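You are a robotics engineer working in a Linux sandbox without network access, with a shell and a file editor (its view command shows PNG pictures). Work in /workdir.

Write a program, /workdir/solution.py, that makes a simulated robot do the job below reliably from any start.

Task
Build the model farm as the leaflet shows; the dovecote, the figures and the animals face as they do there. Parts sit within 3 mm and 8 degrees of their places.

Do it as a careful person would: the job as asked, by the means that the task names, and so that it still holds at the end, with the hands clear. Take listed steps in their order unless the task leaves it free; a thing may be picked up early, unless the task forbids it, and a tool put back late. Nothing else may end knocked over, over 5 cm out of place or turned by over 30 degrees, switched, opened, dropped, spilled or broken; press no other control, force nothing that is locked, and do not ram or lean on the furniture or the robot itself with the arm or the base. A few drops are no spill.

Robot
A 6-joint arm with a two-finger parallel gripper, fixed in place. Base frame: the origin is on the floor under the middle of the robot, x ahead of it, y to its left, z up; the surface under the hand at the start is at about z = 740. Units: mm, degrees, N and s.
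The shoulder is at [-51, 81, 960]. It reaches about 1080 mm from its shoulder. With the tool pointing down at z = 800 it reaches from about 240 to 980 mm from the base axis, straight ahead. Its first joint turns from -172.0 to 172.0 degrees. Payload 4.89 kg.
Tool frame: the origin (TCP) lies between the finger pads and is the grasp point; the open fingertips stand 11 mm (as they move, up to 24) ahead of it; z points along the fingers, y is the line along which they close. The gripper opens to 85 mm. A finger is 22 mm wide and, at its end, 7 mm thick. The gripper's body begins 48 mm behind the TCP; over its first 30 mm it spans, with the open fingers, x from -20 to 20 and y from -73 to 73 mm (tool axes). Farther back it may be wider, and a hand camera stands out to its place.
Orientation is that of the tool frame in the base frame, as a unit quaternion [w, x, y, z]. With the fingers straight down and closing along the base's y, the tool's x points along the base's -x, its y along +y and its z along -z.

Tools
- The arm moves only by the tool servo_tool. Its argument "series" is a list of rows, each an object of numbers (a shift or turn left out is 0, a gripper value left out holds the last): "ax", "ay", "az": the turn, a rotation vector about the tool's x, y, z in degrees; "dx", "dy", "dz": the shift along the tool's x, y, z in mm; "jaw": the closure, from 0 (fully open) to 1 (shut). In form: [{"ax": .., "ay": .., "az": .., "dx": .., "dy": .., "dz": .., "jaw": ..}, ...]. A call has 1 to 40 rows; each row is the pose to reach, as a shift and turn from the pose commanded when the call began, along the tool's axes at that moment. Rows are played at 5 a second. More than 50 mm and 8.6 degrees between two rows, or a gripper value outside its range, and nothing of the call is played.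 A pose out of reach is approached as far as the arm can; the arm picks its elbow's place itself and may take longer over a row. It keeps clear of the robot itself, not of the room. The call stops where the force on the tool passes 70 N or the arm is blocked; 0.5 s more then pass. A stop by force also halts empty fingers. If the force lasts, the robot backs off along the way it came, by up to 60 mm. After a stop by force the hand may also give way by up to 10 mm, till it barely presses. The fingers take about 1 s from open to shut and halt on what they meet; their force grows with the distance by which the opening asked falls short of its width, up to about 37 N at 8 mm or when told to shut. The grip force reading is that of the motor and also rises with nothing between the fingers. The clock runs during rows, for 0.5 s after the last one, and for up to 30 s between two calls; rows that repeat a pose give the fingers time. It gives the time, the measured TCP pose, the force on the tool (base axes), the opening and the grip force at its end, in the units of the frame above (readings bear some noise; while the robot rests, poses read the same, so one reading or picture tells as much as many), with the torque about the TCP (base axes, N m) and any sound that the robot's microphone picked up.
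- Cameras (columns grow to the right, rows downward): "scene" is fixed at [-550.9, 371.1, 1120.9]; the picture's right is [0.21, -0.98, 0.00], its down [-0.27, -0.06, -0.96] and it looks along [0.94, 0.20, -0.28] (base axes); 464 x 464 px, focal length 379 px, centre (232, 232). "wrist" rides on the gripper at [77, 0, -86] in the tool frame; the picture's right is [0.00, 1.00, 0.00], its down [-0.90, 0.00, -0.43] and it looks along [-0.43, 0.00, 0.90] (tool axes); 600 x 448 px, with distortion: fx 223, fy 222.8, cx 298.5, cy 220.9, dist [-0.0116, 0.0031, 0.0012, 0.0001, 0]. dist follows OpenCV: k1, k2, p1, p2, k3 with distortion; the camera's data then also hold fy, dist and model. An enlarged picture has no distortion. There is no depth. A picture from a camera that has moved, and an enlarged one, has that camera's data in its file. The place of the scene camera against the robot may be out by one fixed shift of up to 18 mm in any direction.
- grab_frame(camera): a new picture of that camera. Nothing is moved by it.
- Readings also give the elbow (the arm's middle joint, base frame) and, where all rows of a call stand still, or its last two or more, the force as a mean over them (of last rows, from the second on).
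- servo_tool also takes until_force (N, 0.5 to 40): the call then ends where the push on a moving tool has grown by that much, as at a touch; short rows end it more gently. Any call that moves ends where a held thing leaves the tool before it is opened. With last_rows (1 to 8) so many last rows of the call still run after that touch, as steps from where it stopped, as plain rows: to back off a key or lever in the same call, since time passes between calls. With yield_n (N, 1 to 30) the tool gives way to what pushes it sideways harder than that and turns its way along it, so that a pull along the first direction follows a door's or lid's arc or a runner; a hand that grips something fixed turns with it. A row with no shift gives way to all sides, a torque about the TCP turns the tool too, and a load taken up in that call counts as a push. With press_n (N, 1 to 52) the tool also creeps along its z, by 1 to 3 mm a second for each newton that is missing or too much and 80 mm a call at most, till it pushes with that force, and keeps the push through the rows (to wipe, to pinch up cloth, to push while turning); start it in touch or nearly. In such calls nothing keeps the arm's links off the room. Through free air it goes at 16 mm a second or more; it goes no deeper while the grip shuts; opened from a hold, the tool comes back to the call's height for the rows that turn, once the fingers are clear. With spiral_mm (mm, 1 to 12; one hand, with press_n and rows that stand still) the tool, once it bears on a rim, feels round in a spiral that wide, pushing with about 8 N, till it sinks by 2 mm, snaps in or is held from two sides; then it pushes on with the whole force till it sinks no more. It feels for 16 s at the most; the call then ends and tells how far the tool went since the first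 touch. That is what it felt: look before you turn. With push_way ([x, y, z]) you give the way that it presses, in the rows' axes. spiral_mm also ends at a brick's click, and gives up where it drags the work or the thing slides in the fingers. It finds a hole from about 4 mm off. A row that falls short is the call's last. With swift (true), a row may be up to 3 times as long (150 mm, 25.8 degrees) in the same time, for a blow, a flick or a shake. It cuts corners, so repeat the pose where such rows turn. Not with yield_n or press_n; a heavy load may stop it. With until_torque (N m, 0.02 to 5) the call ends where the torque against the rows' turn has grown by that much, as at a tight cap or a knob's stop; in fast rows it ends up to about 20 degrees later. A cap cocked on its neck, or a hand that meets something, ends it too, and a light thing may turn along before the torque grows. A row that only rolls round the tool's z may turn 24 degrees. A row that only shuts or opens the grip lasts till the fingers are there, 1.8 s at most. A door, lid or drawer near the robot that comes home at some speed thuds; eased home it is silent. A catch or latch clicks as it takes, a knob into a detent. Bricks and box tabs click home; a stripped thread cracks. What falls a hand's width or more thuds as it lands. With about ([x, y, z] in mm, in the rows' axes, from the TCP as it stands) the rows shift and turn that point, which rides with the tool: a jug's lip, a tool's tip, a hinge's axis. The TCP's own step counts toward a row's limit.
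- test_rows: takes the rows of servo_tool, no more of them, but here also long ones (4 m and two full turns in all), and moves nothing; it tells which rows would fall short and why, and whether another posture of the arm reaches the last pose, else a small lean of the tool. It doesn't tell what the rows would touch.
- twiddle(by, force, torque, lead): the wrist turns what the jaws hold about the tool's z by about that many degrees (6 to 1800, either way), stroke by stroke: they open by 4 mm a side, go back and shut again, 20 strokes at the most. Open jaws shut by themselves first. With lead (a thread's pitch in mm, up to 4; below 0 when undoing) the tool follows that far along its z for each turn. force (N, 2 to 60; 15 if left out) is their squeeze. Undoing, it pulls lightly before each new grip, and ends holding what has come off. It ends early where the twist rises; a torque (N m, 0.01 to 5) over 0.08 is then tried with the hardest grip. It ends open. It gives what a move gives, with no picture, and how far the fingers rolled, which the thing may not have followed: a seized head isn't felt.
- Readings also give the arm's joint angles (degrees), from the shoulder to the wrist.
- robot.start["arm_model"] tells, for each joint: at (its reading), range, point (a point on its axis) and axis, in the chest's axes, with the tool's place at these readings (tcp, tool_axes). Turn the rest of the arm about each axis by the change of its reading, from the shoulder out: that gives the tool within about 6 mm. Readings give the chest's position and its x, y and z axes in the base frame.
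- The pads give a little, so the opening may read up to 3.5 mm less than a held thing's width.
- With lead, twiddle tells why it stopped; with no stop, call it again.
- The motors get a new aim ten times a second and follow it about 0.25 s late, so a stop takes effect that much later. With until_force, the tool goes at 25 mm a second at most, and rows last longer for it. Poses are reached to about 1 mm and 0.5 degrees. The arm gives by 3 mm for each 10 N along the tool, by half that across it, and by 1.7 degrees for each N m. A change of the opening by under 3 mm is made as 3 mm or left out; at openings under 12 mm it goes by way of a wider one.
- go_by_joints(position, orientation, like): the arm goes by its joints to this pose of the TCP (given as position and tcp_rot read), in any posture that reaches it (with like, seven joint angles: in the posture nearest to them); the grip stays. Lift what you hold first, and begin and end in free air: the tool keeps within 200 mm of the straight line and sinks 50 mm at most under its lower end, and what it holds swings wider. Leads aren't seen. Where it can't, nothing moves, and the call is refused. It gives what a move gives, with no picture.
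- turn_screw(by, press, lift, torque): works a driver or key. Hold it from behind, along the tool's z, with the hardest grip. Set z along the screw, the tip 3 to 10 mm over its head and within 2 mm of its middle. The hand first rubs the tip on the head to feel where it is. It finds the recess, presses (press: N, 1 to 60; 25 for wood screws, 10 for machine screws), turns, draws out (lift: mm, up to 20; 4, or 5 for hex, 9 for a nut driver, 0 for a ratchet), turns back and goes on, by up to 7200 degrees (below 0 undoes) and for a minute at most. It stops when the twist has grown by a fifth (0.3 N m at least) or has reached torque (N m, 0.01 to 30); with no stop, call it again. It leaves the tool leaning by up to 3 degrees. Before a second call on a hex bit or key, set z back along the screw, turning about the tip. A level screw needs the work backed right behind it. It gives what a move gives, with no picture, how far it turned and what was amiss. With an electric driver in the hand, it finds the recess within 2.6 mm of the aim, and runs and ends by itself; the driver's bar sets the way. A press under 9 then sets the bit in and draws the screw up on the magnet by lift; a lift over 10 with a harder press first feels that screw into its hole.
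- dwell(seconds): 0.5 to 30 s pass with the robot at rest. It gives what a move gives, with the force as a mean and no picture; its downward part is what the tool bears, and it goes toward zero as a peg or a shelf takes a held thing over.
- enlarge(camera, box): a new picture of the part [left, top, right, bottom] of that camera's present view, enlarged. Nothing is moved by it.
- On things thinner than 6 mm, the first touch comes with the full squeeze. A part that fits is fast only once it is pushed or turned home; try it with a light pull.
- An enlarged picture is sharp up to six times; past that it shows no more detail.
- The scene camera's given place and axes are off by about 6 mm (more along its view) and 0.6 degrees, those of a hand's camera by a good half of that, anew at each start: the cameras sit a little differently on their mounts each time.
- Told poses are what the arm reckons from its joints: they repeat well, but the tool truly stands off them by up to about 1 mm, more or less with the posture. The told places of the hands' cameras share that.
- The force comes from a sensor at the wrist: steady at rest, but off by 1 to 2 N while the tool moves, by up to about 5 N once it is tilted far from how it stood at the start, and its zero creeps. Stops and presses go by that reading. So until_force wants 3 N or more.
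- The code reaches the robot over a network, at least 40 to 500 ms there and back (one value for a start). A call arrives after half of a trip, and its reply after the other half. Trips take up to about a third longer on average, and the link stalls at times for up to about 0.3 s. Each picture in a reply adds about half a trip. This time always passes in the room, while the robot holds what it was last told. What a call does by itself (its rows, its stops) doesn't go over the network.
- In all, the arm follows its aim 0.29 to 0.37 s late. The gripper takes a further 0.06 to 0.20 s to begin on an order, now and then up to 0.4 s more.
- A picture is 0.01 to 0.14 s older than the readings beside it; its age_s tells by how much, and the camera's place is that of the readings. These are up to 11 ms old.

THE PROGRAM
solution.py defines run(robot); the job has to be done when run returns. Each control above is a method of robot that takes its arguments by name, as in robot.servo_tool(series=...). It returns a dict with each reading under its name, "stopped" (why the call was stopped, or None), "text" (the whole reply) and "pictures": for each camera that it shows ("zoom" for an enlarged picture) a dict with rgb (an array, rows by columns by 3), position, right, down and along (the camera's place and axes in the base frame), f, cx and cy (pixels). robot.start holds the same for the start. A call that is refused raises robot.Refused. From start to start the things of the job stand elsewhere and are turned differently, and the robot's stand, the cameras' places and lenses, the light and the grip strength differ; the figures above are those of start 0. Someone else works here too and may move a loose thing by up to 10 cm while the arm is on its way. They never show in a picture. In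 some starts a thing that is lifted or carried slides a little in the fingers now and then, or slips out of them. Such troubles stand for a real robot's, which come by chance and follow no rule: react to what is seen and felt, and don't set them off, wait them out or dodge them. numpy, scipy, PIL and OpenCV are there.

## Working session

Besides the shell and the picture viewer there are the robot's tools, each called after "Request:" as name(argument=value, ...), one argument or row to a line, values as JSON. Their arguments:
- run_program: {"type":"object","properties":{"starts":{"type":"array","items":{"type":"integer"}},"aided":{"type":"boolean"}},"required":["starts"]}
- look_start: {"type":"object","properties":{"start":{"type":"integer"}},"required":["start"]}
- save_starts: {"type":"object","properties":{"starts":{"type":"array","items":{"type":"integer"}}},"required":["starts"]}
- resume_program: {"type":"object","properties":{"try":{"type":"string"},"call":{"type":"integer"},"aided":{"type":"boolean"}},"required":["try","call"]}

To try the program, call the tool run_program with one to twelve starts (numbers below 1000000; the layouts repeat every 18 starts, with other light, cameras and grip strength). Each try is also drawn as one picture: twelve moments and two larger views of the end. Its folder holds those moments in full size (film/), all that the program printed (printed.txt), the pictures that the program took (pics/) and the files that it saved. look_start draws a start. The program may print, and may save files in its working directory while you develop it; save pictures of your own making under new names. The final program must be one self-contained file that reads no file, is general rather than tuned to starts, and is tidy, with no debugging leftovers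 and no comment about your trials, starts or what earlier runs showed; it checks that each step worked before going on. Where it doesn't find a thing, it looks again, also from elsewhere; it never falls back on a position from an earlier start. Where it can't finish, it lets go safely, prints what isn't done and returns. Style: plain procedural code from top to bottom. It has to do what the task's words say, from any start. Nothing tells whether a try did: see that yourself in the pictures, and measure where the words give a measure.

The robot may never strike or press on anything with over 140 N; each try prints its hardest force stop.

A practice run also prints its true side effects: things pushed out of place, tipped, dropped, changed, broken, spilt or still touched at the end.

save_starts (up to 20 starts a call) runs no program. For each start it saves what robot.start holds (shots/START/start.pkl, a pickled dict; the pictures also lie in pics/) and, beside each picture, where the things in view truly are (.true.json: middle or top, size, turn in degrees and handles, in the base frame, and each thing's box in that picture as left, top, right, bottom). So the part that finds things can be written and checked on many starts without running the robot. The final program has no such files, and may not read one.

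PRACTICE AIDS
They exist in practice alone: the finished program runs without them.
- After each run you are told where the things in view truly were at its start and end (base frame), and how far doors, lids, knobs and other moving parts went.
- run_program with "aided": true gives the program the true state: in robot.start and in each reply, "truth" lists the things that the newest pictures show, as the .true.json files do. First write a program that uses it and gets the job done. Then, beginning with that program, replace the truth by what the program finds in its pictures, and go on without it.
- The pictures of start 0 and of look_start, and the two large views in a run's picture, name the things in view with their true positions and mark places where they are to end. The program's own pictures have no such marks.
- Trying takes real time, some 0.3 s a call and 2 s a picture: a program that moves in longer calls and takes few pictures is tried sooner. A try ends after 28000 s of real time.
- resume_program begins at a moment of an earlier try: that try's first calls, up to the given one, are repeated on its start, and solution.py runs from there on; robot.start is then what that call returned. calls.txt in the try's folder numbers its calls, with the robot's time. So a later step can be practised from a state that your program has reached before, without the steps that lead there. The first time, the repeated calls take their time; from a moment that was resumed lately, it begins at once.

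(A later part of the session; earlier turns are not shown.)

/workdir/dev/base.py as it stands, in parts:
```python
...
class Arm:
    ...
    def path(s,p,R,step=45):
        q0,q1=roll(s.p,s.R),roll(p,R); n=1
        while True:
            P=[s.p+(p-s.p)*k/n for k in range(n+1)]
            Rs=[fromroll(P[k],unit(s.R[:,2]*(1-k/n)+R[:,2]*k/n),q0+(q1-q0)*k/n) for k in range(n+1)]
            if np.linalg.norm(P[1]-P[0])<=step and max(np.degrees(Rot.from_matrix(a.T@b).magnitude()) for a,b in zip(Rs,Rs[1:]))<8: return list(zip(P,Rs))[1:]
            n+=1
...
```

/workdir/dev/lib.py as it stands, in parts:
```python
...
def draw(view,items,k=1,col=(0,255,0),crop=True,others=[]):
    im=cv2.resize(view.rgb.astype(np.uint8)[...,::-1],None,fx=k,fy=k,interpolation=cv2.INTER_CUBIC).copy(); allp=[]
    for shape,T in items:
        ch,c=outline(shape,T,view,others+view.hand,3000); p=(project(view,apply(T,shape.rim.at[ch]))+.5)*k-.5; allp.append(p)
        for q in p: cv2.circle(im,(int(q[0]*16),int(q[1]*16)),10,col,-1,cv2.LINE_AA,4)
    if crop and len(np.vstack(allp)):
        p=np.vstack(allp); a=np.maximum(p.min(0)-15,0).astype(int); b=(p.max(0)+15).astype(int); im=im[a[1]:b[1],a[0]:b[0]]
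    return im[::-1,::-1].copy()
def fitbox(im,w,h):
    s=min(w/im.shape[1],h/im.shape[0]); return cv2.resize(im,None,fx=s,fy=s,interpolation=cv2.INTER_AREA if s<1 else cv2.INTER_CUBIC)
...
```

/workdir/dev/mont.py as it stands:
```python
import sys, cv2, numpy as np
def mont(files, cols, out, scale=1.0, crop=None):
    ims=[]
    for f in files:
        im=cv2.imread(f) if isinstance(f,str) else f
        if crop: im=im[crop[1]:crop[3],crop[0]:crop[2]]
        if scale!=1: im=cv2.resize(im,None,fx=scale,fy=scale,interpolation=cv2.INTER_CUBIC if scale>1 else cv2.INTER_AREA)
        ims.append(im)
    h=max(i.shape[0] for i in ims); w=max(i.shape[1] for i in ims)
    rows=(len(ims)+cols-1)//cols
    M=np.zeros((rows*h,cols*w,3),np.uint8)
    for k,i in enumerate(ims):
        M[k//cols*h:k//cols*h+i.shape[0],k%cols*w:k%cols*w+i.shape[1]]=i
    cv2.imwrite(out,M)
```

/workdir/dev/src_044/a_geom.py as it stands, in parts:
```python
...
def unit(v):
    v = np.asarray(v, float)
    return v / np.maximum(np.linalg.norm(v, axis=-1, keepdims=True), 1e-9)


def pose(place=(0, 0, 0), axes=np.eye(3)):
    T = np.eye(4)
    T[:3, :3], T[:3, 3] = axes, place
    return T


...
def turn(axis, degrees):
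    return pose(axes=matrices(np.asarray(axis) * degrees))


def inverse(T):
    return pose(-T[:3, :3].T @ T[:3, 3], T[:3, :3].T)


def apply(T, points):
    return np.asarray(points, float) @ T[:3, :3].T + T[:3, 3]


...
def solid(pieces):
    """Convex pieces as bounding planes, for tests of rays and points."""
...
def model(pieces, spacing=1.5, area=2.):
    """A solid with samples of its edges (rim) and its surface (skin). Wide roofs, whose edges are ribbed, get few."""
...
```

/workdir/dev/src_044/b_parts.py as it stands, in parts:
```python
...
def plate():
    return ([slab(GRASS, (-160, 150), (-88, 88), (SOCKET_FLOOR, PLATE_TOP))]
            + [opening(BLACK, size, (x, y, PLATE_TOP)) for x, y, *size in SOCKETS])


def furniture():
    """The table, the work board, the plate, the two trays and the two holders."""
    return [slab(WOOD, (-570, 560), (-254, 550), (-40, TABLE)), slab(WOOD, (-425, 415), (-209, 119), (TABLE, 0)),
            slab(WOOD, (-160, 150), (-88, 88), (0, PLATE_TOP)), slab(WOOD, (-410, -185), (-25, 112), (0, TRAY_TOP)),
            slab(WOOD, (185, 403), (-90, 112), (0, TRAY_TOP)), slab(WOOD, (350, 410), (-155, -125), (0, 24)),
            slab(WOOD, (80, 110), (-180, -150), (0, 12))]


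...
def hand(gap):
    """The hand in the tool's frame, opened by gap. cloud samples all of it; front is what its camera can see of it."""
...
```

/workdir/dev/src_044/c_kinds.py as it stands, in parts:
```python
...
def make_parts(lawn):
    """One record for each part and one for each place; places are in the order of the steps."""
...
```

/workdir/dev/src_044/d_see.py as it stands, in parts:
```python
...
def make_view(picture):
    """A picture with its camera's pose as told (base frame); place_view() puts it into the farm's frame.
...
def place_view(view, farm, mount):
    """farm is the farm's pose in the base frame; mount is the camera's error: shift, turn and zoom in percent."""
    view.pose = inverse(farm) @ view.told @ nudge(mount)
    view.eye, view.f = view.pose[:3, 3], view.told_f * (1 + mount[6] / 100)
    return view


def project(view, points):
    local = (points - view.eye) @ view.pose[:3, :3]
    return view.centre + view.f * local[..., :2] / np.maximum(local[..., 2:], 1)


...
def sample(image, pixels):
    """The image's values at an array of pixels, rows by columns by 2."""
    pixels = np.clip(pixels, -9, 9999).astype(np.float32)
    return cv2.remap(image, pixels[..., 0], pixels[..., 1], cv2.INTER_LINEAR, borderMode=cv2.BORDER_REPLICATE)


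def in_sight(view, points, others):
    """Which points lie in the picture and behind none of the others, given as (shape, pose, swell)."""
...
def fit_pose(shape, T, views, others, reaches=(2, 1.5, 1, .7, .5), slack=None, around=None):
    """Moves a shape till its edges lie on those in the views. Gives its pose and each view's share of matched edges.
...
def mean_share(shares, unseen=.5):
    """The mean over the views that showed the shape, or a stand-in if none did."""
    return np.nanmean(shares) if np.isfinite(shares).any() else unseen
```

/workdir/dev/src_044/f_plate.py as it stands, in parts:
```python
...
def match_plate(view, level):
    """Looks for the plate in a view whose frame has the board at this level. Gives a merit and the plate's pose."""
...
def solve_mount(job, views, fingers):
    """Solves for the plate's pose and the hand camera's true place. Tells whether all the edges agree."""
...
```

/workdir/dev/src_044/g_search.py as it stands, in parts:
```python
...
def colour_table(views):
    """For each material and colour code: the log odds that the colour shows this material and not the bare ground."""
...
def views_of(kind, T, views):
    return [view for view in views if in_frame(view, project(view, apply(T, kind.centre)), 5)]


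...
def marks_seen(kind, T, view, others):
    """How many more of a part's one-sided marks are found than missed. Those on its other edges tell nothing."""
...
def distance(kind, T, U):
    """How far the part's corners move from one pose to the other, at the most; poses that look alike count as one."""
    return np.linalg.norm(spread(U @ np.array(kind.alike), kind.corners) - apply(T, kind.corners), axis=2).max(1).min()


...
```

```bash
cd /workdir/dev; cat src/e_arm.py; sed -n 1,175p src/f_plate.py
```

```text
# ----------------------------------------------------------------------------------------------------------- heights

MAP_CORNER, MAP_SIZE = np.array([-800, -400]), (850, 1600)
MARGINS = (1, 3, 7)


def raise_heights(heights, shape, T):
    """Enters a shape's upper side into a height map of 1 mm cells."""
    planes = shape.planes @ inverse(T)
    for corners, faces in zip(shape.corners, np.split(planes, shape.first[1:])):
        corners = apply(T, corners)[:, :2] - MAP_CORNER
        x0, y0 = np.maximum(corners.min(0), 0).astype(int)
        x1, y1 = np.clip(corners.max(0) + 2, 0, MAP_SIZE[::-1]).astype(int)
        x, y = np.arange(x0, x1) + MAP_CORNER[0], np.arange(y0, y1)[:, None] + MAP_CORNER[1]
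        top, bottom = np.full((len(y), len(x)), 1e4), np.full((len(y), len(x)), -1e4)
        for a, b, c, d in faces:
            if c > -1e-4:
                top = np.minimum(top, (.2 * np.hypot(a, b) - d - a * x - b * y) / max(c, 1e-4))
            else:
                bottom = np.maximum(bottom, (.2 * np.hypot(a, b) - d - a * x - b * y) / c)
        patch = heights[y0:y1, x0:x1]
        patch[:] = np.where(top >= bottom, np.maximum(patch, top), patch)
    return heights


def map_heights(job, without=None):
    """Maps the furniture and all known parts but one, as they are and widened by each of the margins."""
    job.heights = job.ground.copy()
    for part in job.parts:
        if part is not without and part.pose is not None:
            raise_heights(job.heights, part.kind.body, part.pose)
    job.wide = [cv2.dilate(job.heights, cv2.getStructuringElement(cv2.MORPH_ELLIPSE, (2 * m + 1, 2 * m + 1)))
                for m in MARGINS]


def cells(points):
    column = np.clip((points[..., 0] + (.5 - MAP_CORNER[0])).astype(np.int32), 0, MAP_SIZE[1] - 1)
    return np.clip((points[..., 1] + (.5 - MAP_CORNER[1])).astype(np.int32), 0, MAP_SIZE[0] - 1) * MAP_SIZE[1] + column


def spread(poses, points):
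    """The points as each of the poses places them."""
    poses = poses.astype(np.float32)
    return points.astype(np.float32) @ poses[:, :3, :3].swapaxes(1, 2) + poses[:, None, :3, 3]


def headroom(maps, poses, cloud):
    """For each map and pose: how high the cloud stays above the map."""
    room = [np.zeros((len(maps), 0))]
    for first in range(0, len(poses), 100):
        points = spread(poses[first:first + 100], cloud)
        where = cells(points)
        room.append([(points[..., 2] - heights.take(where)).min(1) for heights in maps])
    return np.hstack(room)


# --------------------------------------------------------------------------------------------------------------- arm

def posture(job, tools):
    """How the arm stands for tool poses: the angles of its first two joints and its last one, the fifth joint's axis,
    the span from shoulder to wrist and the wrist's distance from the robot's column."""
    tools = job.farm @ tools
    x, z = tools[..., :3, 0], tools[..., :3, 2]
    wrist = tools[..., :3, 3] - 242 * z - job.shoulder
    radius = np.hypot(wrist[..., 0], wrist[..., 1])
    swing = np.arctan2(wrist[..., 1], wrist[..., 0]) - np.arcsin(np.minimum(1, 133.9 / radius))
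    across = np.stack([-np.sin(swing), np.cos(swing), 0 * swing], -1)
    axis = unit(np.cross(across, z))
    ahead, up = ((wrist + 100 * axis) * np.cross(across, Z)).sum(-1), (wrist + 100 * axis)[..., 2]
    span = np.hypot(ahead, up)
    tilt = np.arctan2(ahead, up) - np.arccos(np.clip((425 ** 2 + span ** 2 - 392 ** 2) / (2 * 425 * span), -1, 1))
    roll = np.arctan2((np.cross(axis, x) * z).sum(-1), (axis * x).sum(-1))
    return SimpleNamespace(swing=np.degrees(swing), tilt=np.degrees(tilt), roll=np.degrees(roll),
                           axis=axis @ job.farm[:3, :3], span=span, radius=radius)


def leeway(job, tools):
    """About how far each tool pose lies within the arm's reach: the joints' ranges bound it, and the robot's body."""
    arm = posture(job, tools)
    body = np.interp(arm.swing, (16, 24, 30, 36, 50, 72, 110), (-90, -38, -24, -17, -13, -12, 2))
    return np.min([812 - arm.span, arm.span - 195, arm.radius - 215, 2 * (173 - np.abs(arm.roll)),
                   6 * (arm.tilt - body)], 0)


def raised(T, height):
    return pose((0, 0, height)) @ T


def glide(job, start, end, stride=45., bow=0):
    """Poses from start to end: the tool tilts the short way, the last joint turns evenly and the TCP goes straight, or
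    in a bow away from the robot."""
    rolls = posture(job, np.array([start, end])).roll
    outward = unit(((start + end)[:3, 3] / 2 - apply(inverse(job.farm), job.shoulder)) * (1, 1, 0))
    count = max(1, int(np.ceil((np.linalg.norm(end[:3, 3] - start[:3, 3]) + 4 * abs(bow)) / stride)))
    while True:
        shares = np.linspace(0, 1, count + 1)
        poses = start + (end - start) * shares[:, None, None]
        poses[:, :3, 3] += bow * (1 - np.abs(2 * shares - 1) ** 3)[:, None] * outward
        z = poses[:, :3, 2] = unit(poses[:, :3, 2])
        axis, roll = posture(job, poses).axis, np.radians(np.interp(shares, (0, 1), rolls))[:, None]
        poses[:, :3, 0] = axis * np.cos(roll) + np.cross(z, axis) * np.sin(roll)
        poses[:, :3, 1] = np.cross(z, poses[:, :3, 0])
        turns = Rotation.from_matrix(poses[:-1, :3, :3].swapaxes(1, 2) @ poses[1:, :3, :3]).magnitude()
        if np.degrees(turns.max()) < 8 or count > 300:
            return list(poses[1:])
        count += 1


def read(job, reply):
    job.told = pose(reply["position"], Rotation.from_quat(reply["tcp_rot"], scalar_first=True).as_matrix())
    job.tool = inverse(job.farm) @ job.told
    job.gap = reply["grip_width"]
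    job.force = np.array(reply.get("mean force", reply["contact_force"])) @ job.farm[:3, :3]


def move(job, poses, gap=None, **options):
    """Leads the tool through the poses and tells whether it got to the last.

    Rows count from the commanded pose, which is not told; job.aim reckons it and is drawn towards the readings.
    """
    for first in range(0, len(poses), 36):
        series = []
        for T in poses[first:first + 36]:
            step = inverse(job.aim) @ T
            numbers = np.r_[step[:3, 3], turn_vector(step)].round(3).tolist()
            row = dict(zip(("dx", "dy", "dz", "ax", "ay", "az"), numbers))
            series.append(row if gap is None else dict(row, jaw=float(np.clip(1 - gap / 85, 0, 1))))
        try:
            reply = job.robot.servo_tool(series=series, **options)
        except job.robot.Refused:
            trace(job, "note REFUSED")  # DEV
            job.aim = job.tool
            return False
        read(job, reply)
        trace(job, "move", reply, T, options)  # DEV
        off = inverse(T) @ job.tool
        far = np.linalg.norm(off[:3, 3])
        job.aim = job.tool if reply["stopped"] or far > 1.6 else T @ nudge(np.r_[off[:3, 3], turn_vector(off)] / 4)
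        if reply["stopped"] or far > 6:
            return False
    return True


def go(job, target, gap=None, stride=45., **options):
    """Goes straight to a pose and comes to rest there."""
    return move(job, glide(job, job.tool, target, stride) + [target] * 2, gap, **options)


def set_jaw(job, gap):
    reply = job.robot.servo_tool(series=[{"jaw": float(np.clip(1 - gap / 85, 0, 1))}] * 3)
    read(job, reply)
    trace(job, "move", reply, job.tool, {"jaw": gap})  # DEV


def feel(job, way, steps, force=4):
    """Moves the tool along a direction in such steps till it meets something. Tells whether it did."""
    poses = [pose(way * length) @ job.aim for length in np.cumsum(steps)]
    return not move(job, poses + poses[-1:], until_force=force)


def clear_of_all(job, tool, gap):
    """The tool's pose, raised till the hand clears everything however far it is shut."""
    cloud = np.vstack([hand(round(gap * share)).cloud for share in (0, .5, 1)])
    return raised(tool, max(0, 9 - headroom(job.wide[1:2], tool[None], cloud)[0, 0]))


def route(job, target, cloud, bow):
    """Poses that lead up, over everything in the cloud's way and down to the target."""
    line = np.array([job.tool] + glide(job, job.tool, target, 11, bow))
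    levels = ndimage.maximum_filter1d(line[:, 2, 3] - headroom(job.wide[-1:], line, cloud)[0] + 18, 13)
    levels = np.maximum(levels, line[:, 2, 3])
    line[:, 2, 3] = np.minimum(np.maximum.accumulate(levels), np.maximum.accumulate(levels[::-1])[::-1])
    poses = glide(job, job.tool, line[0], 30) + [line[0]] * 2 if line[0, 2, 3] > job.tool[2, 3] else []
    stops = np.r_[0:len(line) - 1:4, len(line) - 1]
    poses += [T for start, end in zip(line[stops], line[stops[1:]]) for T in glide(job, start, end, 48)]
    poses += [line[-1]] * 2
    return poses + (glide(job, line[-1], target, 25) + [target] * 2 if line[-1, 2, 3] > target[2, 3] else [])


def travel(job, target, gap=None, load=np.zeros((0, 3))):
    """Goes to the target by the route that keeps within reach best. load is a cloud of what the hand holds."""
    cloud = np.vstack([hand(round(job.gap)).cloud, hand(round(job.gap if gap is None else gap)).cloud, load])
    routes = []
    for bow in (0, 60, -60, 120, -120, 200):
        poses = route(job, target, cloud, bow)
        routes.append((np.sum(np.minimum(leeway(job, np.array(poses)), 0) ** 2), poses))
        if routes[-1][0] == 0:
            break
    if len(routes) > 1:  # DEV
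        trace(job, "routes", [int(r[0]) for r in routes])  # DEV
    return move(job, min(routes, key=lambda entry: entry[0])[1], gap)


# ------------------------------------------------------------------------------------------------------------ camera

def snap(job, points):
    """An enlarged picture from the hand's camera that just holds the points."""
    camera = job.tool @ job.camera @ nudge(job.mount)
    local = apply(inverse(camera), points)
    pixels = np.clip(job.lens.centre + job.lens.told_f * local[:, :2] / np.maximum(local[:, 2:], 1), 0, job.lens.size)
    half = min(max(50, *np.ptp(pixels, axis=0) * (.5, .67) + 3), job.lens.size[0] / 2 - 3) * np.array([1, .747])
    middle = np.clip((pixels.min(0) + pixels.max(0)) / 2, half, job.lens.size - half)
    reply = job.robot.enlarge(camera="wrist", box=np.r_[middle - half, middle + half].astype(int).tolist())
    view = place_view(make_view(reply["pictures"]["zoom"]), job.farm, job.mount)
    view.tool, view.hand = job.told, [(hand(round(job.gap)).front, job.tool, 1)]
    trace(job, "snap", view, reply)  # DEV
    return view


def cube(middle, half):
    return np.array(list(itertools.product((-1, 1), repeat=3))) * half + middle


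def viewpoint(job, target, azimuth, slant, standoff, side=None):
    """A tool pose, high above all loose parts, from which the camera sees the target about as wished. The azimuth
    tells where the camera stands, seen from the target; side tells where it should lie, seen from the tool."""
    leans = [np.eye(4)] + [turn(apply(turn(Z, a), X), lean) for lean in (14, 28, 40) for a in range(0, 360, 30)]
    axes = np.array([lean @ turn(Z, yaw) @ turn(X, 180) for lean in leans for yaw in range(0, 360, 20)])
    rays = unit([(x, y, 1) for x in (-.45, 0, .45) for y in (-.27, -.5)]) @ job.camera[:3, :3].T
    offsets = np.array([job.camera[:3, 3] + ray * standoff * k for ray in rays for k in (1, 1.15, 1.35)])
    tools = np.repeat(axes[:, None], len(offsets), 1)
    tools[..., :3, 3] = target - spread(axes, offsets)
    tools = tools.reshape(-1, 4, 4)
    tools = tools[(leeway(job, tools) > 12) & (posture(job, tools).tilt > -14) & (tools[:, 2, 3] > 150)]
    sight = (tools @ job.camera)[:, :3, 3] - target
    wish = apply(turn(Z, azimuth) @ turn(Y, slant), Z)
    seconds = np.maximum(np.linalg.norm(tools[:, :3, 3] - job.tool[:3, 3], axis=1) / 220,
                         np.abs(posture(job, tools).roll - posture(job, job.tool).roll) / 40)
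    cost = (np.linalg.norm(unit(sight) - wish, axis=1) * 8 + np.linalg.norm(sight, axis=1) / standoff * 4
            + (1 + tools[:, 2, 2]) * 3 + seconds * .4)
    if side is not None:
        cost -= tools[:, :3, 0] @ apply(turn(Z, side), X) * 8
    tools = tools[np.argsort(cost)[:400]]
    clear = headroom(job.wide[-1:], tools, hand(85).cloud[::3])[0] > 40
    return tools[clear.argmax()] if clear.any() else None


def look(job, middle, half, azimuth, slant, standoff, side=None):
    """Takes the camera to a viewpoint and pictures a box. Gives a list of one view, or of none."""
    tool = viewpoint(job, middle, azimuth, slant, standoff, side)
    if tool is None:
        return []
    if not travel(job, tool):
        read(job, job.robot.dwell(seconds=1))
    return [snap(job, cube(middle, half))]


# ------------------------------------------------------------------------------------------------------------- plate

def match_pattern(image, pattern, x, y, yaws):
    """Where a square pattern fits best into an image whose pixels lie at x and y: a merit and the pose."""
    best, middle = (-np.inf, np.eye(4)), len(pattern) // 2
    pattern = np.float32(pattern / np.abs(pattern).sum())
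    for yaw in yaws:
        turned = cv2.warpAffine(pattern, cv2.getRotationMatrix2D((middle, middle), -yaw, 1), pattern.shape)
        _, merit, _, (i, j) = cv2.minMaxLoc(cv2.filter2D(image, -1, turned, borderType=cv2.BORDER_CONSTANT))
        if merit > best[0]:
            best = merit, pose((x[j, i], y[j, i], 0)) @ turn(Z, yaw)
    return best


def match_plate(view, level):
    """Looks for the plate in a view whose frame has the board at this level. Gives a merit and the plate's pose."""
    cell, count = 3, 400
    ray = apply(view.pose, (*(view.size / 2 - view.centre) / view.f, 1)) - view.eye
    middle = view.eye + ray * np.clip((level + PLATE_TOP - view.eye[2]) / min(ray[2], -1e-3), 0, 1200)
    x, y = np.meshgrid(*[(np.arange(count) - count / 2) * cell + m for m in middle[:2]])
    pixels = project(view, np.dstack([x, y, 0 * x + level + PLATE_TOP]))
    red, green, blue = np.log(sample(view.rgb, pixels).astype(np.float32) + 8).transpose(2, 0, 1)
    seen = in_frame(view, pixels).astype(np.float32)
    olive = green - red + .3 * np.clip(green - blue, 0, .5) - .3 * np.clip(4.2 - green, 0, 1)
    usual = cv2.blur(olive * seen, (151, 151)) / (cv2.blur(seen, (151, 151)) + 1e-3)
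    olive = np.clip((olive - usual - .07) / .06, -1, 1) * seen
    u, v = np.meshgrid(*[(np.arange(141) - 70) * cell] * 2)
    pattern = np.where((abs(u) < 155) & (abs(v) < 90), 1, -.5 * ((abs(u) < 175) & (abs(v) < 110)))
    for sx, sy, length, width in SOCKETS:
        pattern[(abs(u - sx) < length / 2) & (abs(v - sy) < width / 2)] = -2
    merit, T = match_pattern(olive, pattern, x, y, range(0, 360, 3))
    return merit, raised(T, level)


def set_leaflet(job, T, width):
    """Maps the ground with the leaflet at this pose. Its pictures, above where parts may lie, are to be ignored."""
    job.ground = raise_heights(np.full(MAP_SIZE, TABLE, np.float32), job.furniture, np.eye(4))
    raise_heights(job.ground, solid(leaflet(width)), T)
    job.leaflet = solid(leaflet(width)), T @ pose((0, 33, 80)), 0


def find_leaflet(views):
    """Looks for the leaflet's white lower edge on the table. Gives the pose of its middle, or None."""
    x, y = np.meshgrid(np.arange(-200, 520, 2.), np.arange(60, 360, 2.))
    total, seen = 0, 0
    for view in views:
        pixels = project(view, np.dstack([x, y, 0 * x + TABLE]))
        shown = in_frame(view, pixels) & (view.eye[1] < 100)
        total, seen = total + shown * np.log(sample(view.rgb, pixels)[..., 2] + 8.), seen + shown
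    white = total / np.maximum(seen, 1)
    white = np.float32((white - np.median(white[seen > 0])) * (seen > 0))
    u, v = np.meshgrid(*[np.arange(-230, 231, 2)] * 2)
    merit, T = match_pattern(white, np.where((abs(u) < 211) & (v > 0), 1, -1) * (abs(v) < 10), x, y, range(-30, 31))
    trace(None, "leaflet", merit, T[:2, 3], turn_vector(T)[2])  # DEV
    return raised(T, TABLE) if merit > .3 else None


def close_in(job):
    """Leaves the leaflet only the room that it does take, since a part may have fallen in front of it."""
    if job.stand is not None:
        set_leaflet(job, job.stand, 460)


def set_farm(job, farm):
    job.farm = farm
    job.aim = job.tool = inverse(farm) @ job.told


def find_plate(job):
    """Finds the plate roughly: by the start's pictures first, then by searching round the robot from high up."""
    level = TABLE_HEIGHT - TABLE
    guesses = [match_plate(place_view(make_view(picture), job.farm, job.mount), level)
               for picture in job.robot.start["pictures"].values()]
    spots = [T[:3, 3] for _, T in sorted(guesses, key=lambda guess: -guess[0])] + [job.tool[:3, 3]]
    spots += [apply(turn(Z, a), 620 * X) for a in (0, 35, 70, -35, -70)]
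    for spot in spots[:1] + spots:
        over = pose((*spot[:2], level + 350), job.tool[:3, :3])
        if leeway(job, over) < 0 or not go(job, raised(job.tool, over[2, 3] - job.tool[2, 3])) or not go(job, over):
            continue
        view = snap(job, cube((*spot[:2], level), (230, 230, 0)))
        merit, T = match_plate(view, level)
        trace(job, "plate", merit, [g[0] for g in guesses])  # DEV
        if merit > .45:
            set_farm(job, T)
            return place_view(view, job.farm, job.mount)
    return None


def socket_rims(view):
    """Points on the near rims of the sockets that the view shows, and the ways from them into the green."""
    points, normals = [], []
    for x, y, *size in SOCKETS:
        for normal, share in itertools.product((X, -X, Y, -Y), np.linspace(-.33, .33, 5)):
            points.append((x, y, PLATE_TOP) + (normal / 2 + np.cross(Z, normal) * share) * (*size, 0))
            normals.append(normal)
    points, normals = np.array(points), np.array(normals)
    keep = (((view.eye - points) * normals).sum(1) > 0) & in_sight(view, points, view.hand)
    return points[keep], normals[keep]


def stripe_borders():
    """Points round the light stripes on the open fingers, in the tool's frame, and the ways from them into these."""
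    top, rows = finger_tip(85) - 37.1, []
    for side in (-1, 1):
        rows += [(11, side * 44.17, z, 0, side, 0) for z in np.linspace(top + 2, top + 29, 60)]
        rows += [(11, side * 49.23, z, 0, -side, 0) for z in np.linspace(top + 2, top + 15, 40)]
        rows += [(11, side * y, top, 0, 0, 1) for y in np.linspace(45.2, 48.2, 50)]
    return np.hsplit(np.array(rows), 2)


def bright_edges(view, points, normals, reach):
    """Looks near the points for where it gets brighter along the normals. Gives the points and normals for which it
    does, and the pixels."""
    if not len(points):
        return points, normals, points[:, :2]
    steps = np.arange(-reach - 1.5, reach + 1.5, .04)
    pixels = project(view, points[:, None] + normals[:, None] * steps[:, None])
    slope = ndimage.gaussian_filter1d(sample(view.light, pixels)[..., 1], 10, order=1, mode="nearest")
    best = np.arange(len(points)), (slope * (np.abs(steps) < reach)).argmax(1)
    keep = (slope[best] > .0006) & (np.abs(steps[best[1]]) < reach - .05)
    return points[keep], normals[keep], pixels[best][keep]


def edge_misses(view, points, normals, pixels, facing):
    """How far the edges seen lie from the points, measured in the faces that bear them."""
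    rays = np.c_[(pixels - view.centre) / view.f, np.ones(len(pixels))] @ view.pose[:3, :3].T
    lengths = (points - view.eye) @ facing / (rays @ facing)
    return ((view.eye + rays * lengths[:, None] - points) * normals).sum(1)


def solve_mount(job, views, fingers):
    """Solves for the plate's pose and the hand camera's true place. Tells whether all the edges agree."""
    rough, guess = job.farm, np.zeros(13)

    def misses(x):
        rows = [edge_misses(place_view(view, rough @ nudge(x), x[6:]), *edges, Z) for view, edges in zip(views, rims)]
        return np.concatenate(rows + [edge_misses(place_view(fingers, fingers.tool, x[6:]), *stripes, X),
                                      x[6:] / (40, 40, 60, 4, 4, 4, 3)])

    for reach, close in ((9, 0), (8, 0), (5, 0), (3, 0), (1.5, 2.5), (1.2, 1.5), (1, 1)):
        rims = [bright_edges(place_view(view, rough @ nudge(guess), guess[6:]), *socket_rims(view), reach)
                for view in views]
        stripes = bright_edges(place_view(fingers, fingers.tool, guess[6:]), *stripe_borders(), close)
        fit = least_squares(misses, guess, loss="cauchy", f_scale=max(reach, close) / 4)
        guess = fit.x
    set_farm(job, rough @ nudge(guess[:6] * (1, 1, 1, 0, 0, 1)))
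    job.mount = guess[6:]
    for view in views:
        place_view(view, job.farm, job.mount)
    trace(job, "calibrated", guess, len(fit.fun), len(stripes[0]), np.median(np.abs(fit.fun)))  # DEV
    return sum(len(edges[0]) for edges in rims) > 250 and np.median(np.abs(fit.fun)) < .3


def plate_views(job):
    """Pictures of the plate from five sides."""
    map_heights(job)
    return [view for azimuth, slant, side in ((-135, 35, 180), (-90, 40, -90), (-45, 35, 0), (45, 25, 60), (0, 0, -60))
            for view in look(job, PLATE_TOP * Z, (150, 85, 0), azimuth, slant, 290, side)]


def calibrate(job):
    """Pictures the plate from several sides, and the fingers; from that, sets up the farm's frame, the camera and
    the colours. Tells whether it worked."""
    first = find_plate(job)
    if first is None:
        return False
    fingers = snap(job, apply(job.tool, cube((0, 0, finger_tip(85) - 19), (13, 54, 23))))
    for earlier in ([first], [], []):
        views = earlier + plate_views(job)
        if solve_mount(job, views, fingers):
            job.colours = colour_table(views)
            return True
    return False
```

```bash
cd /workdir/runs/045_start7202; ls pics | head -20; cat pics/$(ls pics | grep zoom.json | head -1); echo; cat pics/000_wrist.json 2>/dev/null | head -50; grep -n enlarge calls.txt | head -12; ls pics | grep -c zoom.png; grep -c enlarge calls.txt
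```

```text
000_scene.json
000_scene.png
000_wrist.json
000_wrist.png
004_zoom.json
004_zoom.png
005_zoom.json
005_zoom.png
008_zoom.json
008_zoom.png
010_zoom.json
010_zoom.png
013_zoom.json
013_zoom.png
015_zoom.json
015_zoom.png
018_zoom.json
018_zoom.png
020_zoom.json
020_zoom.png
{"position": [500.2, 366.6, 1187.9], "right": [0.0037, 1.0, -0.0002], "down": [0.9035, -0.0033, 0.4286], "along": [0.4286, -0.0018, -0.9035], "f": 372.1, "cx": 303.4, "cy": 374.6, "age_s": 0.026}
{"position": [390.3, -103.6, 1100.8], "right": [0.0011, 1.0, 0.0022], "down": [0.9037, -0.002, 0.4281], "along": [0.4281, 0.0015, -0.9037], "f": 223.0, "cx": 298.5, "cy": 220.9, "fy": 222.8, "dist": [-0.0116, 0.0031, 0.0012, 0.0001, 0], "model": "radial", "age_s": 0.053}3:3 9.2 s enlarge
4:4 10.1 s enlarge
6:6 13.3 s enlarge
8:8 16.8 s enlarge
10:10 20.7 s enlarge
12:12 23.4 s enlarge
14:14 27.3 s enlarge
16:16 31.1 s enlarge
18:18 33.4 s enlarge
20:20 36.1 s enlarge
22:22 38.4 s enlarge
24:24 41.1 s enlarge
186
186
```

```bash
cd /workdir/dev; cat > un.py <<'E'
# views of a run without trace: calibration redone offline
from lib import *
import json, os
from PIL import Image
CAM=pose((77,0,-86),Rotation.from_matrix(np.array([[0,1,0],[-.9037,0,-.4281],[-.4281,0,.9037]]).T).as_matrix())
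def raw(d):
    fs=sorted(glob.glob(d+'/pics/*_zoom.png'),key=lambda s:int(s.split('/')[-1].split('_')[0]))
    calls=[int(l.split()[0]) for l in open(d+'/calls.txt') if 'enlarge' in l]
    return dict(zip(calls,fs))
def load(f,job,gap=85):
    j=json.load(open(f[:-4]+'.json')); j['rgb']=np.array(Image.open(f).convert('RGB'))
    v=place_view(make_view(j),job.farm,job.mount); v.tool=v.told@inverse(CAM); v.hand=[(hand(gap).front,inverse(job.farm)@v.tool,1)]; return v
def calib(d):
    p=d+'/calib.pkl'; R=raw(d); job=SimpleNamespace(farm=np.eye(4),mount=np.zeros(7),told=np.eye(4)); fs=list(R.values())
    if os.path.exists(p): job.farm,job.mount=pickle.load(open(p,'rb'))
    else:
        m,T=match_plate(load(fs[0],job),752); job.farm=T
        ok=solve_mount(job,[load(f,job) for f in fs[:1]+fs[2:7]],load(fs[1],job)); assert ok and m>.45
        pickle.dump((job.farm,job.mount),open(p,'wb'))
    job.colours=colour_table([load(f,job) for f in fs[:1]+fs[2:7]]); return job,R
E
cat > t41.py <<'E'
from un import *
parts,places=make_parts(model(plate(),area=1e4)); K={p.kind.name:p.kind for p in parts}
F=[(solid(furniture()),np.eye(4),-.1)]
job,R=calib('/workdir/runs/045_start7202'); k=K['flower seller']; ims=[]
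for c,at in ((457,(265,-20,0)),(459,(265,-20,0)),(461,(265,-20,0)),(463,(265,-20,0))):
    v=load(R[c],job,36)
    for y0 in (0,180):
        T,sh=fit_pose(k.shape,pose(at)@turn(Z,y0),[v],F,(2.5,1.5,1,.7),(1.5,1.5,.1,.1,.1,2))
        print(c,y0,sh,T[:3,3],[round(float(marks_seen(k,T@turn(Z,y-y0),v,F)),1) for y in (0,90,180,270)], 'eye',v.eye-T[:3,3])
        ims.append(fitbox(draw(v,[(k.shape,T)],k=2),390,500))
H=max(i.shape[0] for i in ims); W=max(i.shape[1] for i in ims)
ims=[np.pad(i,((0,H-i.shape[0]),(0,W-i.shape[1]),(0,0))) for i in ims]
cv2.imwrite('m1.png',np.vstack([np.hstack(ims[:4]),np.hstack(ims[4:])]))
E
python t41.py
```

```text
457 0 [0.84] [265.32 -20.36   0.  ] [1.4, 4.4, 12.0, 5.3] eye [-25.5   73.84 205.31]
457 180 [0.79] [265.3  -20.34   0.  ] [1.4, 5.0, 10.5, 2.3] eye [-25.48  73.82 205.31]
459 0 [0.86] [265.26 -19.53   0.  ] [42.8, 7.0, 0.4, 4.3] eye [ 24.04 -72.71 205.7 ]
459 180 [0.81] [265.26 -19.63   0.  ] [41.0, 9.3, 0.4, 0.3] eye [ 24.03 -72.61 205.7 ]
461 0 [0.85] [265.09 -20.12   0.  ] [1.4, 3.9, 11.6, 6.9] eye [-24.85  70.91 205.89]
461 180 [0.81] [265.11 -20.07   0.  ] [1.4, 3.8, 8.9, 7.9] eye [-24.87  70.86 205.89]
463 0 [0.85] [265.33 -20.41   0.  ] [0.4, 4.5, 8.0, 8.9] eye [-25.49  70.76 206.19]
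463 180 [0.77] [265.31 -20.43   0.  ] [0.4, 4.2, 7.6, 8.5] eye [-25.48  70.78 206.19]
```

View /workdir/dev/m1.png

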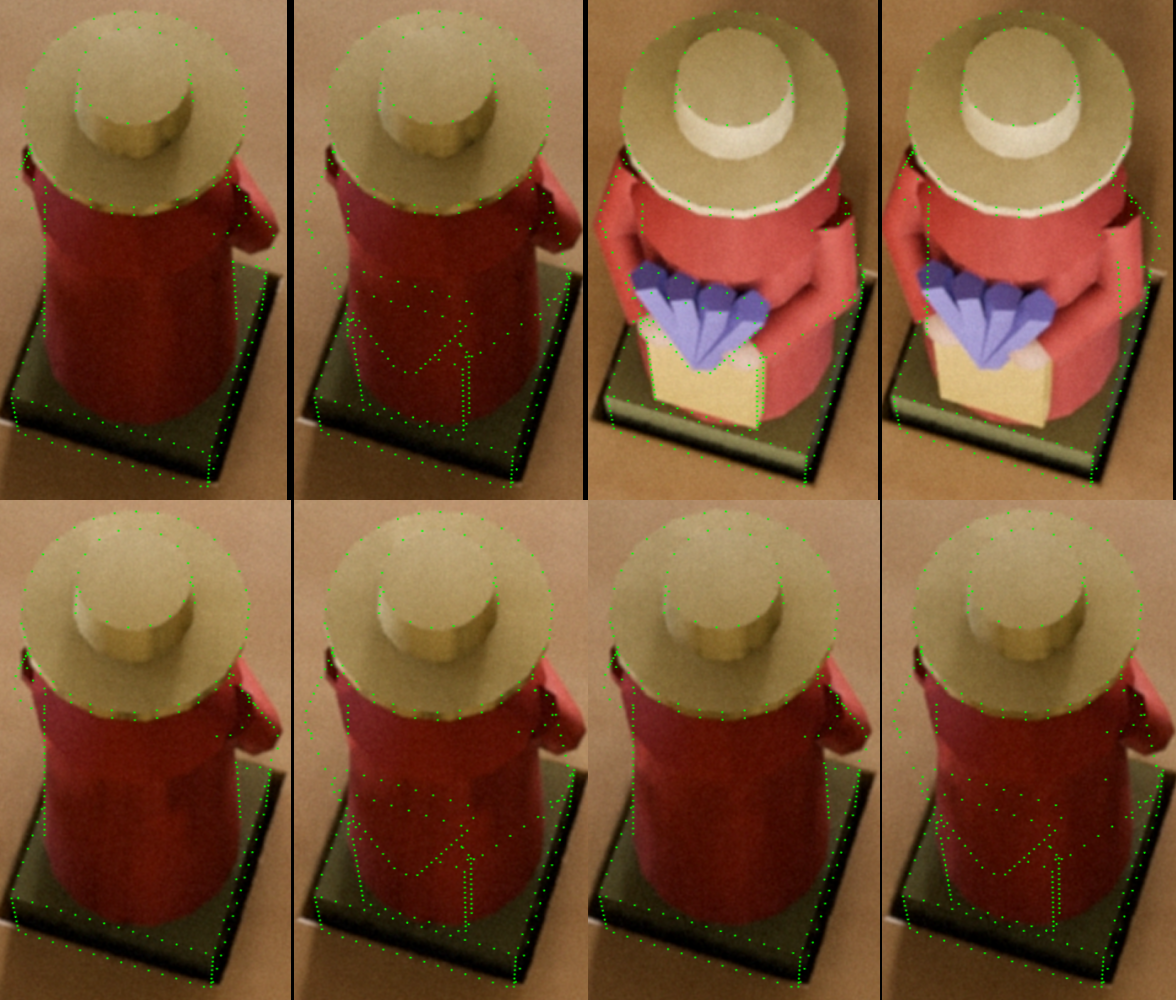

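```bash
cd /workdir/dev; cat src/a_geom.py | sed -n 95,204p; ls -d ../runs/03[12]_* ../runs/04[045]_* | wc -l
```

```text
def egg(material, middle, radii, dip=0):
    """An ellipsoid whose x axis dips by so many degrees."""
    profile = [(np.sin(a), np.cos(a)) for a in np.linspace(0, np.pi, 9)]
    points = lathe(material, profile, sides=12)[1][:, ::-1] * radii
    return hull(material, apply(turn(Y, dip), points) + middle)


def gable(material, length, width, eaves, ridge):
    return prism(material, length / 2, [(-width / 2, eaves), (width / 2, eaves), (0, ridge)])


def arch(material, x, y, width, bottom, top):
    r = width / 2
    profile = [(-r, bottom), (r, bottom)] + [(r * np.cos(a), top - r + r * np.sin(a)) for a in np.linspace(0, np.pi, 7)]
    return hull(material, [(x + dx, y + dy, z) for dx, z in profile for dy in (-.2, .5)])


def opening(material, size, at):
    """A hole in a level face, drawn as a thin patch. One size makes it round."""
    if np.isscalar(size):
        return lathe(material, [(size / 2, -.08), (size / 2, .08)], at)
    return box(material, (*size, .16), np.subtract(at, (0, 0, .08)))


def prism(material, half_depth, profile):
    """A piece of even depth along x; profile lists (y, z)."""
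    return hull(material, [(x, y, z) for x in (-half_depth, half_depth) for y, z in profile])


def solid(pieces):
    """Convex pieces as bounding planes, for tests of rays and points."""
    hulls = [ConvexHull(points) for _, points in pieces]
    planes = [h.equations[np.unique(h.equations.round(4), axis=0, return_index=True)[1]] for h in hulls]
    corners = [h.points[h.vertices] for h in hulls]
    every = np.vstack(corners)
    middle = (every.min(0) + every.max(0)) / 2
    return SimpleNamespace(hulls=hulls, planes=np.vstack(planes), first=np.cumsum([0] + [len(p) for p in planes[:-1]]),
                           corners=corners, every=every, middle=middle,
                           radius=np.linalg.norm(every - middle, axis=1).max())


def gaps(shape, points):
    """About how far each point lies outside each piece; below zero it is inside."""
    return np.maximum.reduceat(points @ shape.planes[:, :3].T + shape.planes[:, 3], shape.first, axis=1)


def hidden(shape, points, eye, swell=-.15):
    """Which points the shape, grown by swell, hides from the eye. All is in the shape's frame."""
    start = points @ shape.planes[:, :3].T + shape.planes[:, 3] - swell
    rate = (eye - points) @ shape.planes[:, :3].T
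    share = -start / np.where(np.abs(rate) < 1e-9, 1e-9, rate)
    enter = np.maximum.reduceat(np.where(rate <= -1e-9, share, 0), shape.first, axis=1)
    leave = np.minimum.reduceat(np.where(rate > -1e-9, share, 1), shape.first, axis=1)
    return (np.maximum(enter, 0) < np.minimum(leave, 1)).any(1)


def edge_samples(h, spacing):
    """Rows of a point, the edge's direction and the normals of its two faces, along the edges of a convex hull."""
    normals, rows = h.equations[:, :3], []
    for face, corner in itertools.product(range(len(h.simplices)), range(3)):
        other = h.neighbors[face, corner]
        a, b = h.points[np.delete(h.simplices[face], corner)]
        length = np.linalg.norm(b - a)
        if other > face and normals[face] @ normals[other] < .9999 and length > .8:
            count = max(1, int(length / spacing))
            rows += [(*(a + (b - a) * (k + .5) / count), *(b - a) / length, *normals[face], *normals[other])
                     for k in range(count)]
    return np.array(rows)


def face_samples(h, area):
    """Rows of a point and its normal, one for so much area of a convex hull's surface."""
    triangles = h.points[h.simplices]
    areas = np.linalg.norm(np.cross(triangles[:, 1] - triangles[:, 0], triangles[:, 2] - triangles[:, 0]), axis=1)
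    count = max(1, round(h.area / area))
    faces = np.searchsorted(np.cumsum(areas) / areas.sum(), (np.arange(count) + .5) / count)
    points = np.einsum("ni,nij->nj", RANDOM.dirichlet((1, 1, 1), count), triangles[faces])
    return np.hstack([points, h.equations[faces, :3]])


def bare_samples(shape, samples):
    """Joins the pieces' samples in random order, leaving out buried ones; the first column numbers the piece."""
    rows = RANDOM.permutation(np.vstack([np.insert(rows, 0, index, axis=1) for index, rows in enumerate(samples)]))
    outside = gaps(shape, rows[:, 1:4])
    outside[np.arange(len(rows)), rows[:, 0].astype(int)] = 1
    return rows[outside.min(1) > .02]


def model(pieces, spacing=1.5, area=2.):
    """A solid with samples of its edges (rim) and its surface (skin). Wide roofs, whose edges are ribbed, get few."""
    shape = solid(pieces)
    materials = np.array([material for material, _ in pieces])
    holes = np.array([np.ptp(points[:, 2]) < .2 for _, points in pieces])
    ribbed = (materials != WOOD) & [np.ptp(points[:, 1]) > 100 for _, points in pieces]
    rim = bare_samples(shape, [edge_samples(h, spacing * (4 if few else 1)) for h, few in zip(shape.hulls, ribbed)])
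    rim[holes[rim[:, 0].astype(int)]] *= [1] * 7 + [-1, -1, 1] * 2  # the walls of a hole face inwards
    shape.rim = SimpleNamespace(piece=rim[:, 0], at=rim[:, 1:4], way=rim[:, 4:7], left=rim[:, 7:10],
                                right=rim[:, 10:13], sharp=(rim[:, 7:10] * rim[:, 10:13]).sum(1) < .8)
    skin = bare_samples(shape, [face_samples(h, area) for h in shape.hulls])
    shape.skin = SimpleNamespace(piece=skin[:, 0], material=materials[skin[:, 0].astype(int)], at=skin[:, 1:4],
                                 normal=skin[:, 4:7])
    return shape


def trimmed(shape, keep):
    """The shape with only some of its rim samples."""
    rim = SimpleNamespace(**{name: rows[keep] for name, rows in vars(shape.rim).items()})
    return SimpleNamespace(**{**vars(shape), "rim": rim})
30
```

```bash
cd /workdir/dev; cat > t42.py <<'E'
# facing data from the unaided runs: edges and colours for the true pose and its quarter turns
from un import *
cv2.setNumThreads(1)
parts,places=make_parts(model(plate(),area=1e4)); K={p.kind.name:p.kind for p in parts}
F=[(solid(furniture()),np.eye(4),-.1)]
for k in K.values():
    if len(k.alike)==1:
        s=k.shape.skin; D=cdist(s.at*(-1,-1,1),s.at[:4000])
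        k.twin=s.material[D.argmin(1)]
        near=np.array([D[i][s.material[:4000]==s.material[i]].min() for i in range(len(D))])
        k.tints=np.flatnonzero((near>4)&(k.twin!=s.material))
        print(k.name,len(k.tints),np.unique(s.material[k.tints],return_counts=True),np.unique(k.twin[k.tints]))
def tint(job,k,T,v,others):
    s=k.shape.skin; eye=apply(inverse(T),v.eye); n=k.tints
    w=(unit(eye-s.at[n])*s.normal[n]).sum(1); n,w=n[w>.1],w[w>.1]
    if not len(n): return 0,0,0
    P=apply(T,s.at[n]); ok=in_sight(v,P,[(k.shape,T,-.05)]+others+v.hand)
    if not ok.any(): return 0,0,0
    n,w,P=n[ok],w[ok],P[ok]
    r,g,b=(sample(v.rgb,project(v,P)[None])[0]>>2).astype(np.int32).T; c=r<<12|g<<6|b
    return (w*job.colours[s.material[n],c]).sum(),(w*job.colours[k.twin[n],c]).sum(),w.sum()
def data(job,k,T,v,oth):
    return [(marks_seen(k,U,v,oth),*tint(job,k,U,v,oth)) for y in (0,90,180,270) for U in [T@turn(Z,y)]]
R=[]
ones=[(i,p.kind,p.pose) for i,p in enumerate(places) if len(p.kind.alike)==1]
for d in sys.argv[2:]:
    try: job,P=calib(d)
    except AssertionError: print('no calib',d); continue
    calls=list(P); V={c:load(P[c],job,40) for c in calls[7:]}
    first=[V[c] for c in calls[7:31]]; last=[V[c] for c in calls[-4:]]
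    slots=[(k,pose((*s,0))) for k in K.values() for s in k.slots]
    for i,k,home in ones:
        for stage,T in [(0,pose((*s,0))) for s in k.slots]+[(0,pose((200,-150,0)))]*(k.build is dovecote_loft)+[(1,home)]:
            inslots=[(q.shape,U,.5) for q,U in slots if q is not k]
            oth=F+([(p.kind.shape,p.pose,.5) for p in places[:i]] if stage else inslots)
            for c,v in V.items():
                if np.linalg.norm(v.eye-apply(T,k.centre))<250 and views_of(k,T,[v]):
                    U,sh=fit_pose(k.shape,T,[v],oth,(2.5,1.5,1,.7),(1.5,1.5,.3,.3,.3,2))
                    if sh[0]>.72 and distance(k,T,U)<2.5 and np.linalg.norm((inverse(job.farm)@v.tool)[:3,3]-apply(T,k.centre))>42:
                        R.append((d[-9:],c,k.name,'one',stage,np.array([data(job,k,U,v,oth)])))
            w=views_of(k,T,last if stage else first)
            oth=F+([(p.kind.shape,p.pose,.5) for p in places if p.kind is not k] if stage else inslots)
            if len(w)>1:
                U,sh=fit_pose(k.shape,T,w,oth,(2.5,1.5,1,.8),(1,1,.3,.7,.7,2))
                if mean_share(sh,0)>.62: R.append((d[-9:],0,k.name,'many',stage,np.array([data(job,k,U,v,oth) for v in w])))
    print(d,len(R),flush=True)
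pickle.dump(R,open(sys.argv[1],'wb'))
E
(OMP_NUM_THREADS=1 python t42.py f3a.pkl ../runs/03[12]_* ../runs/040_start630* > a.out 2>&1 &) ; OMP_NUM_THREADS=1 timeout 550 python t42.py f3b.pkl ../runs/040_start631* ../runs/04[45]_*; sleep 20; tail -3 a.out
```

```text
donkey 221 (array([ 8, 10]), array([ 22, 199])) [7 8]
dovecote foot 451 (array([ 3, 11]), array([157, 294])) [ 3 11]
dovecote loft 289 (array([ 3,  6, 10]), array([ 15, 129, 145])) [ 3  6 10]
sheep 163 (array([10]), array([163])) [9]
shepherd 159 (array([14]), array([159])) [ 7 10 13]
flower seller 360 (array([ 0, 12, 15]), array([187,  11, 162])) [ 0 12]
hen keeper 153 (array([ 9, 12, 14]), array([ 8, 54, 91])) [ 9 14]
../runs/040_start6312 44
../runs/040_start6315 92
../runs/044_start7201 133
../runs/044_start7205 182
../runs/044_start7206 230
../runs/044_start7210 282
../runs/044_start7214 324
../runs/044_start7217 380
../runs/045_start7202 440
../runs/045_start7204 503
../runs/045_start7208 565
../runs/045_start7211 603
../runs/045_start7213 645
../runs/045_start7216 688
../runs/032_start5405 367
../runs/032_start5408 421
../runs/032_start5411 471
```

```bash
cd /workdir/dev; sleep 45; tail -2 a.out; cat > t43.py <<'E'
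import pickle, numpy as np, collections
np.set_printoptions(suppress=True,linewidth=200,precision=1)
R=pickle.load(open('f3a.pkl','rb'))+pickle.load(open('f3b.pkl','rb'))
R=[r for r in R if not (r[0]=='start7202' and r[2]=='flower seller' and r[4]==1 and 470<r[1]<500)]
def M(D,a,b): D=D.sum(0); return D[:,0]+a*D[:,1]-b*D[:,2]
for a,b in ((0,0),(.1,0),(.2,0),(.4,0),(.1,.1),(.2,.2),(.4,.4)):
    ff=collections.Counter(); miss=collections.Counter(); n=collections.Counter()
    for run,c,name,how,stage,D in R:
        m=M(D,a,b); key=name[:3]+name[-1]+how[0]; n[key]+=1; ff[key]+=m[1:].max()>m[0]+8
        miss[key]+=any((m+8*np.eye(4)[p]).argmax()!=0 for p in (1,2,3))
    print(a,b,'false',{k:int(v) for k,v in ff.items() if v},'| unfixed',{k:int(v) for k,v in miss.items() if v})
print(n)
for name in sorted({r[2] for r in R}):
  for how in ('one','many'):
    D=np.array([r[5].sum(0) for r in R if r[2]==name and r[3]==how])
    if len(D): print(name,how,'right own/twin',D[:,0,1:3].sum(0)/D[:,0,3].sum().round(2),'wrong',D[:,1:,1:3].sum((0,1))/D[:,1:,3].sum(),'margin pct0,5,50: edges',np.percentile(D[:,0,0]-D[:,1:,0].max(1),(0,5,50)),'col',np.percentile(D[:,0,1]-D[:,1:,1].max(1),(0,5,50)),'col2',np.percentile((D[:,0,1]-D[:,0,2])-(D[:,1:,1]-D[:,1:,2]).max(1),(0,5,50)))
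E
python t43.py
```

```text
../runs/032_start5408 421
../runs/032_start5411 471Traceback (most recent call last):
  File "/workdir/dev/t43.py", line 3, in <module>
    R=pickle.load(open('f3a.pkl','rb'))+pickle.load(open('f3b.pkl','rb'))
                  ~~~~^^^^^^^^^^^^^^^^
FileNotFoundError: [Errno 2] No such file or directory: 'f3a.pkl'
```

```bash
cd /workdir/dev; ps aux | grep t42 | head; cat a.out | tail -8
```

```text
agent    26887  0.0  0.0    664   324 ?        D    06:08   0:00 grep t42
../runs/031_start5407 141
../runs/031_start5410 186
../runs/031_start5413 229
../runs/031_start5416 276
../runs/032_start5402 321
../runs/032_start5405 367
../runs/032_start5408 421
../runs/032_start5411 471
```

```bash
cd /workdir/dev; OMP_NUM_THREADS=1 python t42.py f3a.pkl ../runs/031_* ../runs/040_start630[03] > a.out 2>&1 & OMP_NUM_THREADS=1 python t42.py f3c.pkl ../runs/032_* ../runs/040_start630[69] > b.out 2>&1; wait; sed -i "s/+pickle.load(open('f3b.pkl','rb'))/+pickle.load(open('f3b.pkl','rb'))+pickle.load(open('f3c.pkl','rb'))/" t43.py; python t43.py
```

```text
bash: 26914 Killed                     OMP_NUM_THREADS=1 python t42.py f3c.pkl ../runs/032_* ../runs/040_start630[69] > b.out 2>&1
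Traceback (most recent call last):
  File "/workdir/dev/t43.py", line 3, in <module>
    R=pickle.load(open('f3a.pkl','rb'))+pickle.load(open('f3b.pkl','rb'))+pickle.load(open('f3c.pkl','rb'))
                                                                                      ~~~~^^^^^^^^^^^^^^^^
FileNotFoundError: [Errno 2] No such file or directory: 'f3c.pkl'
```

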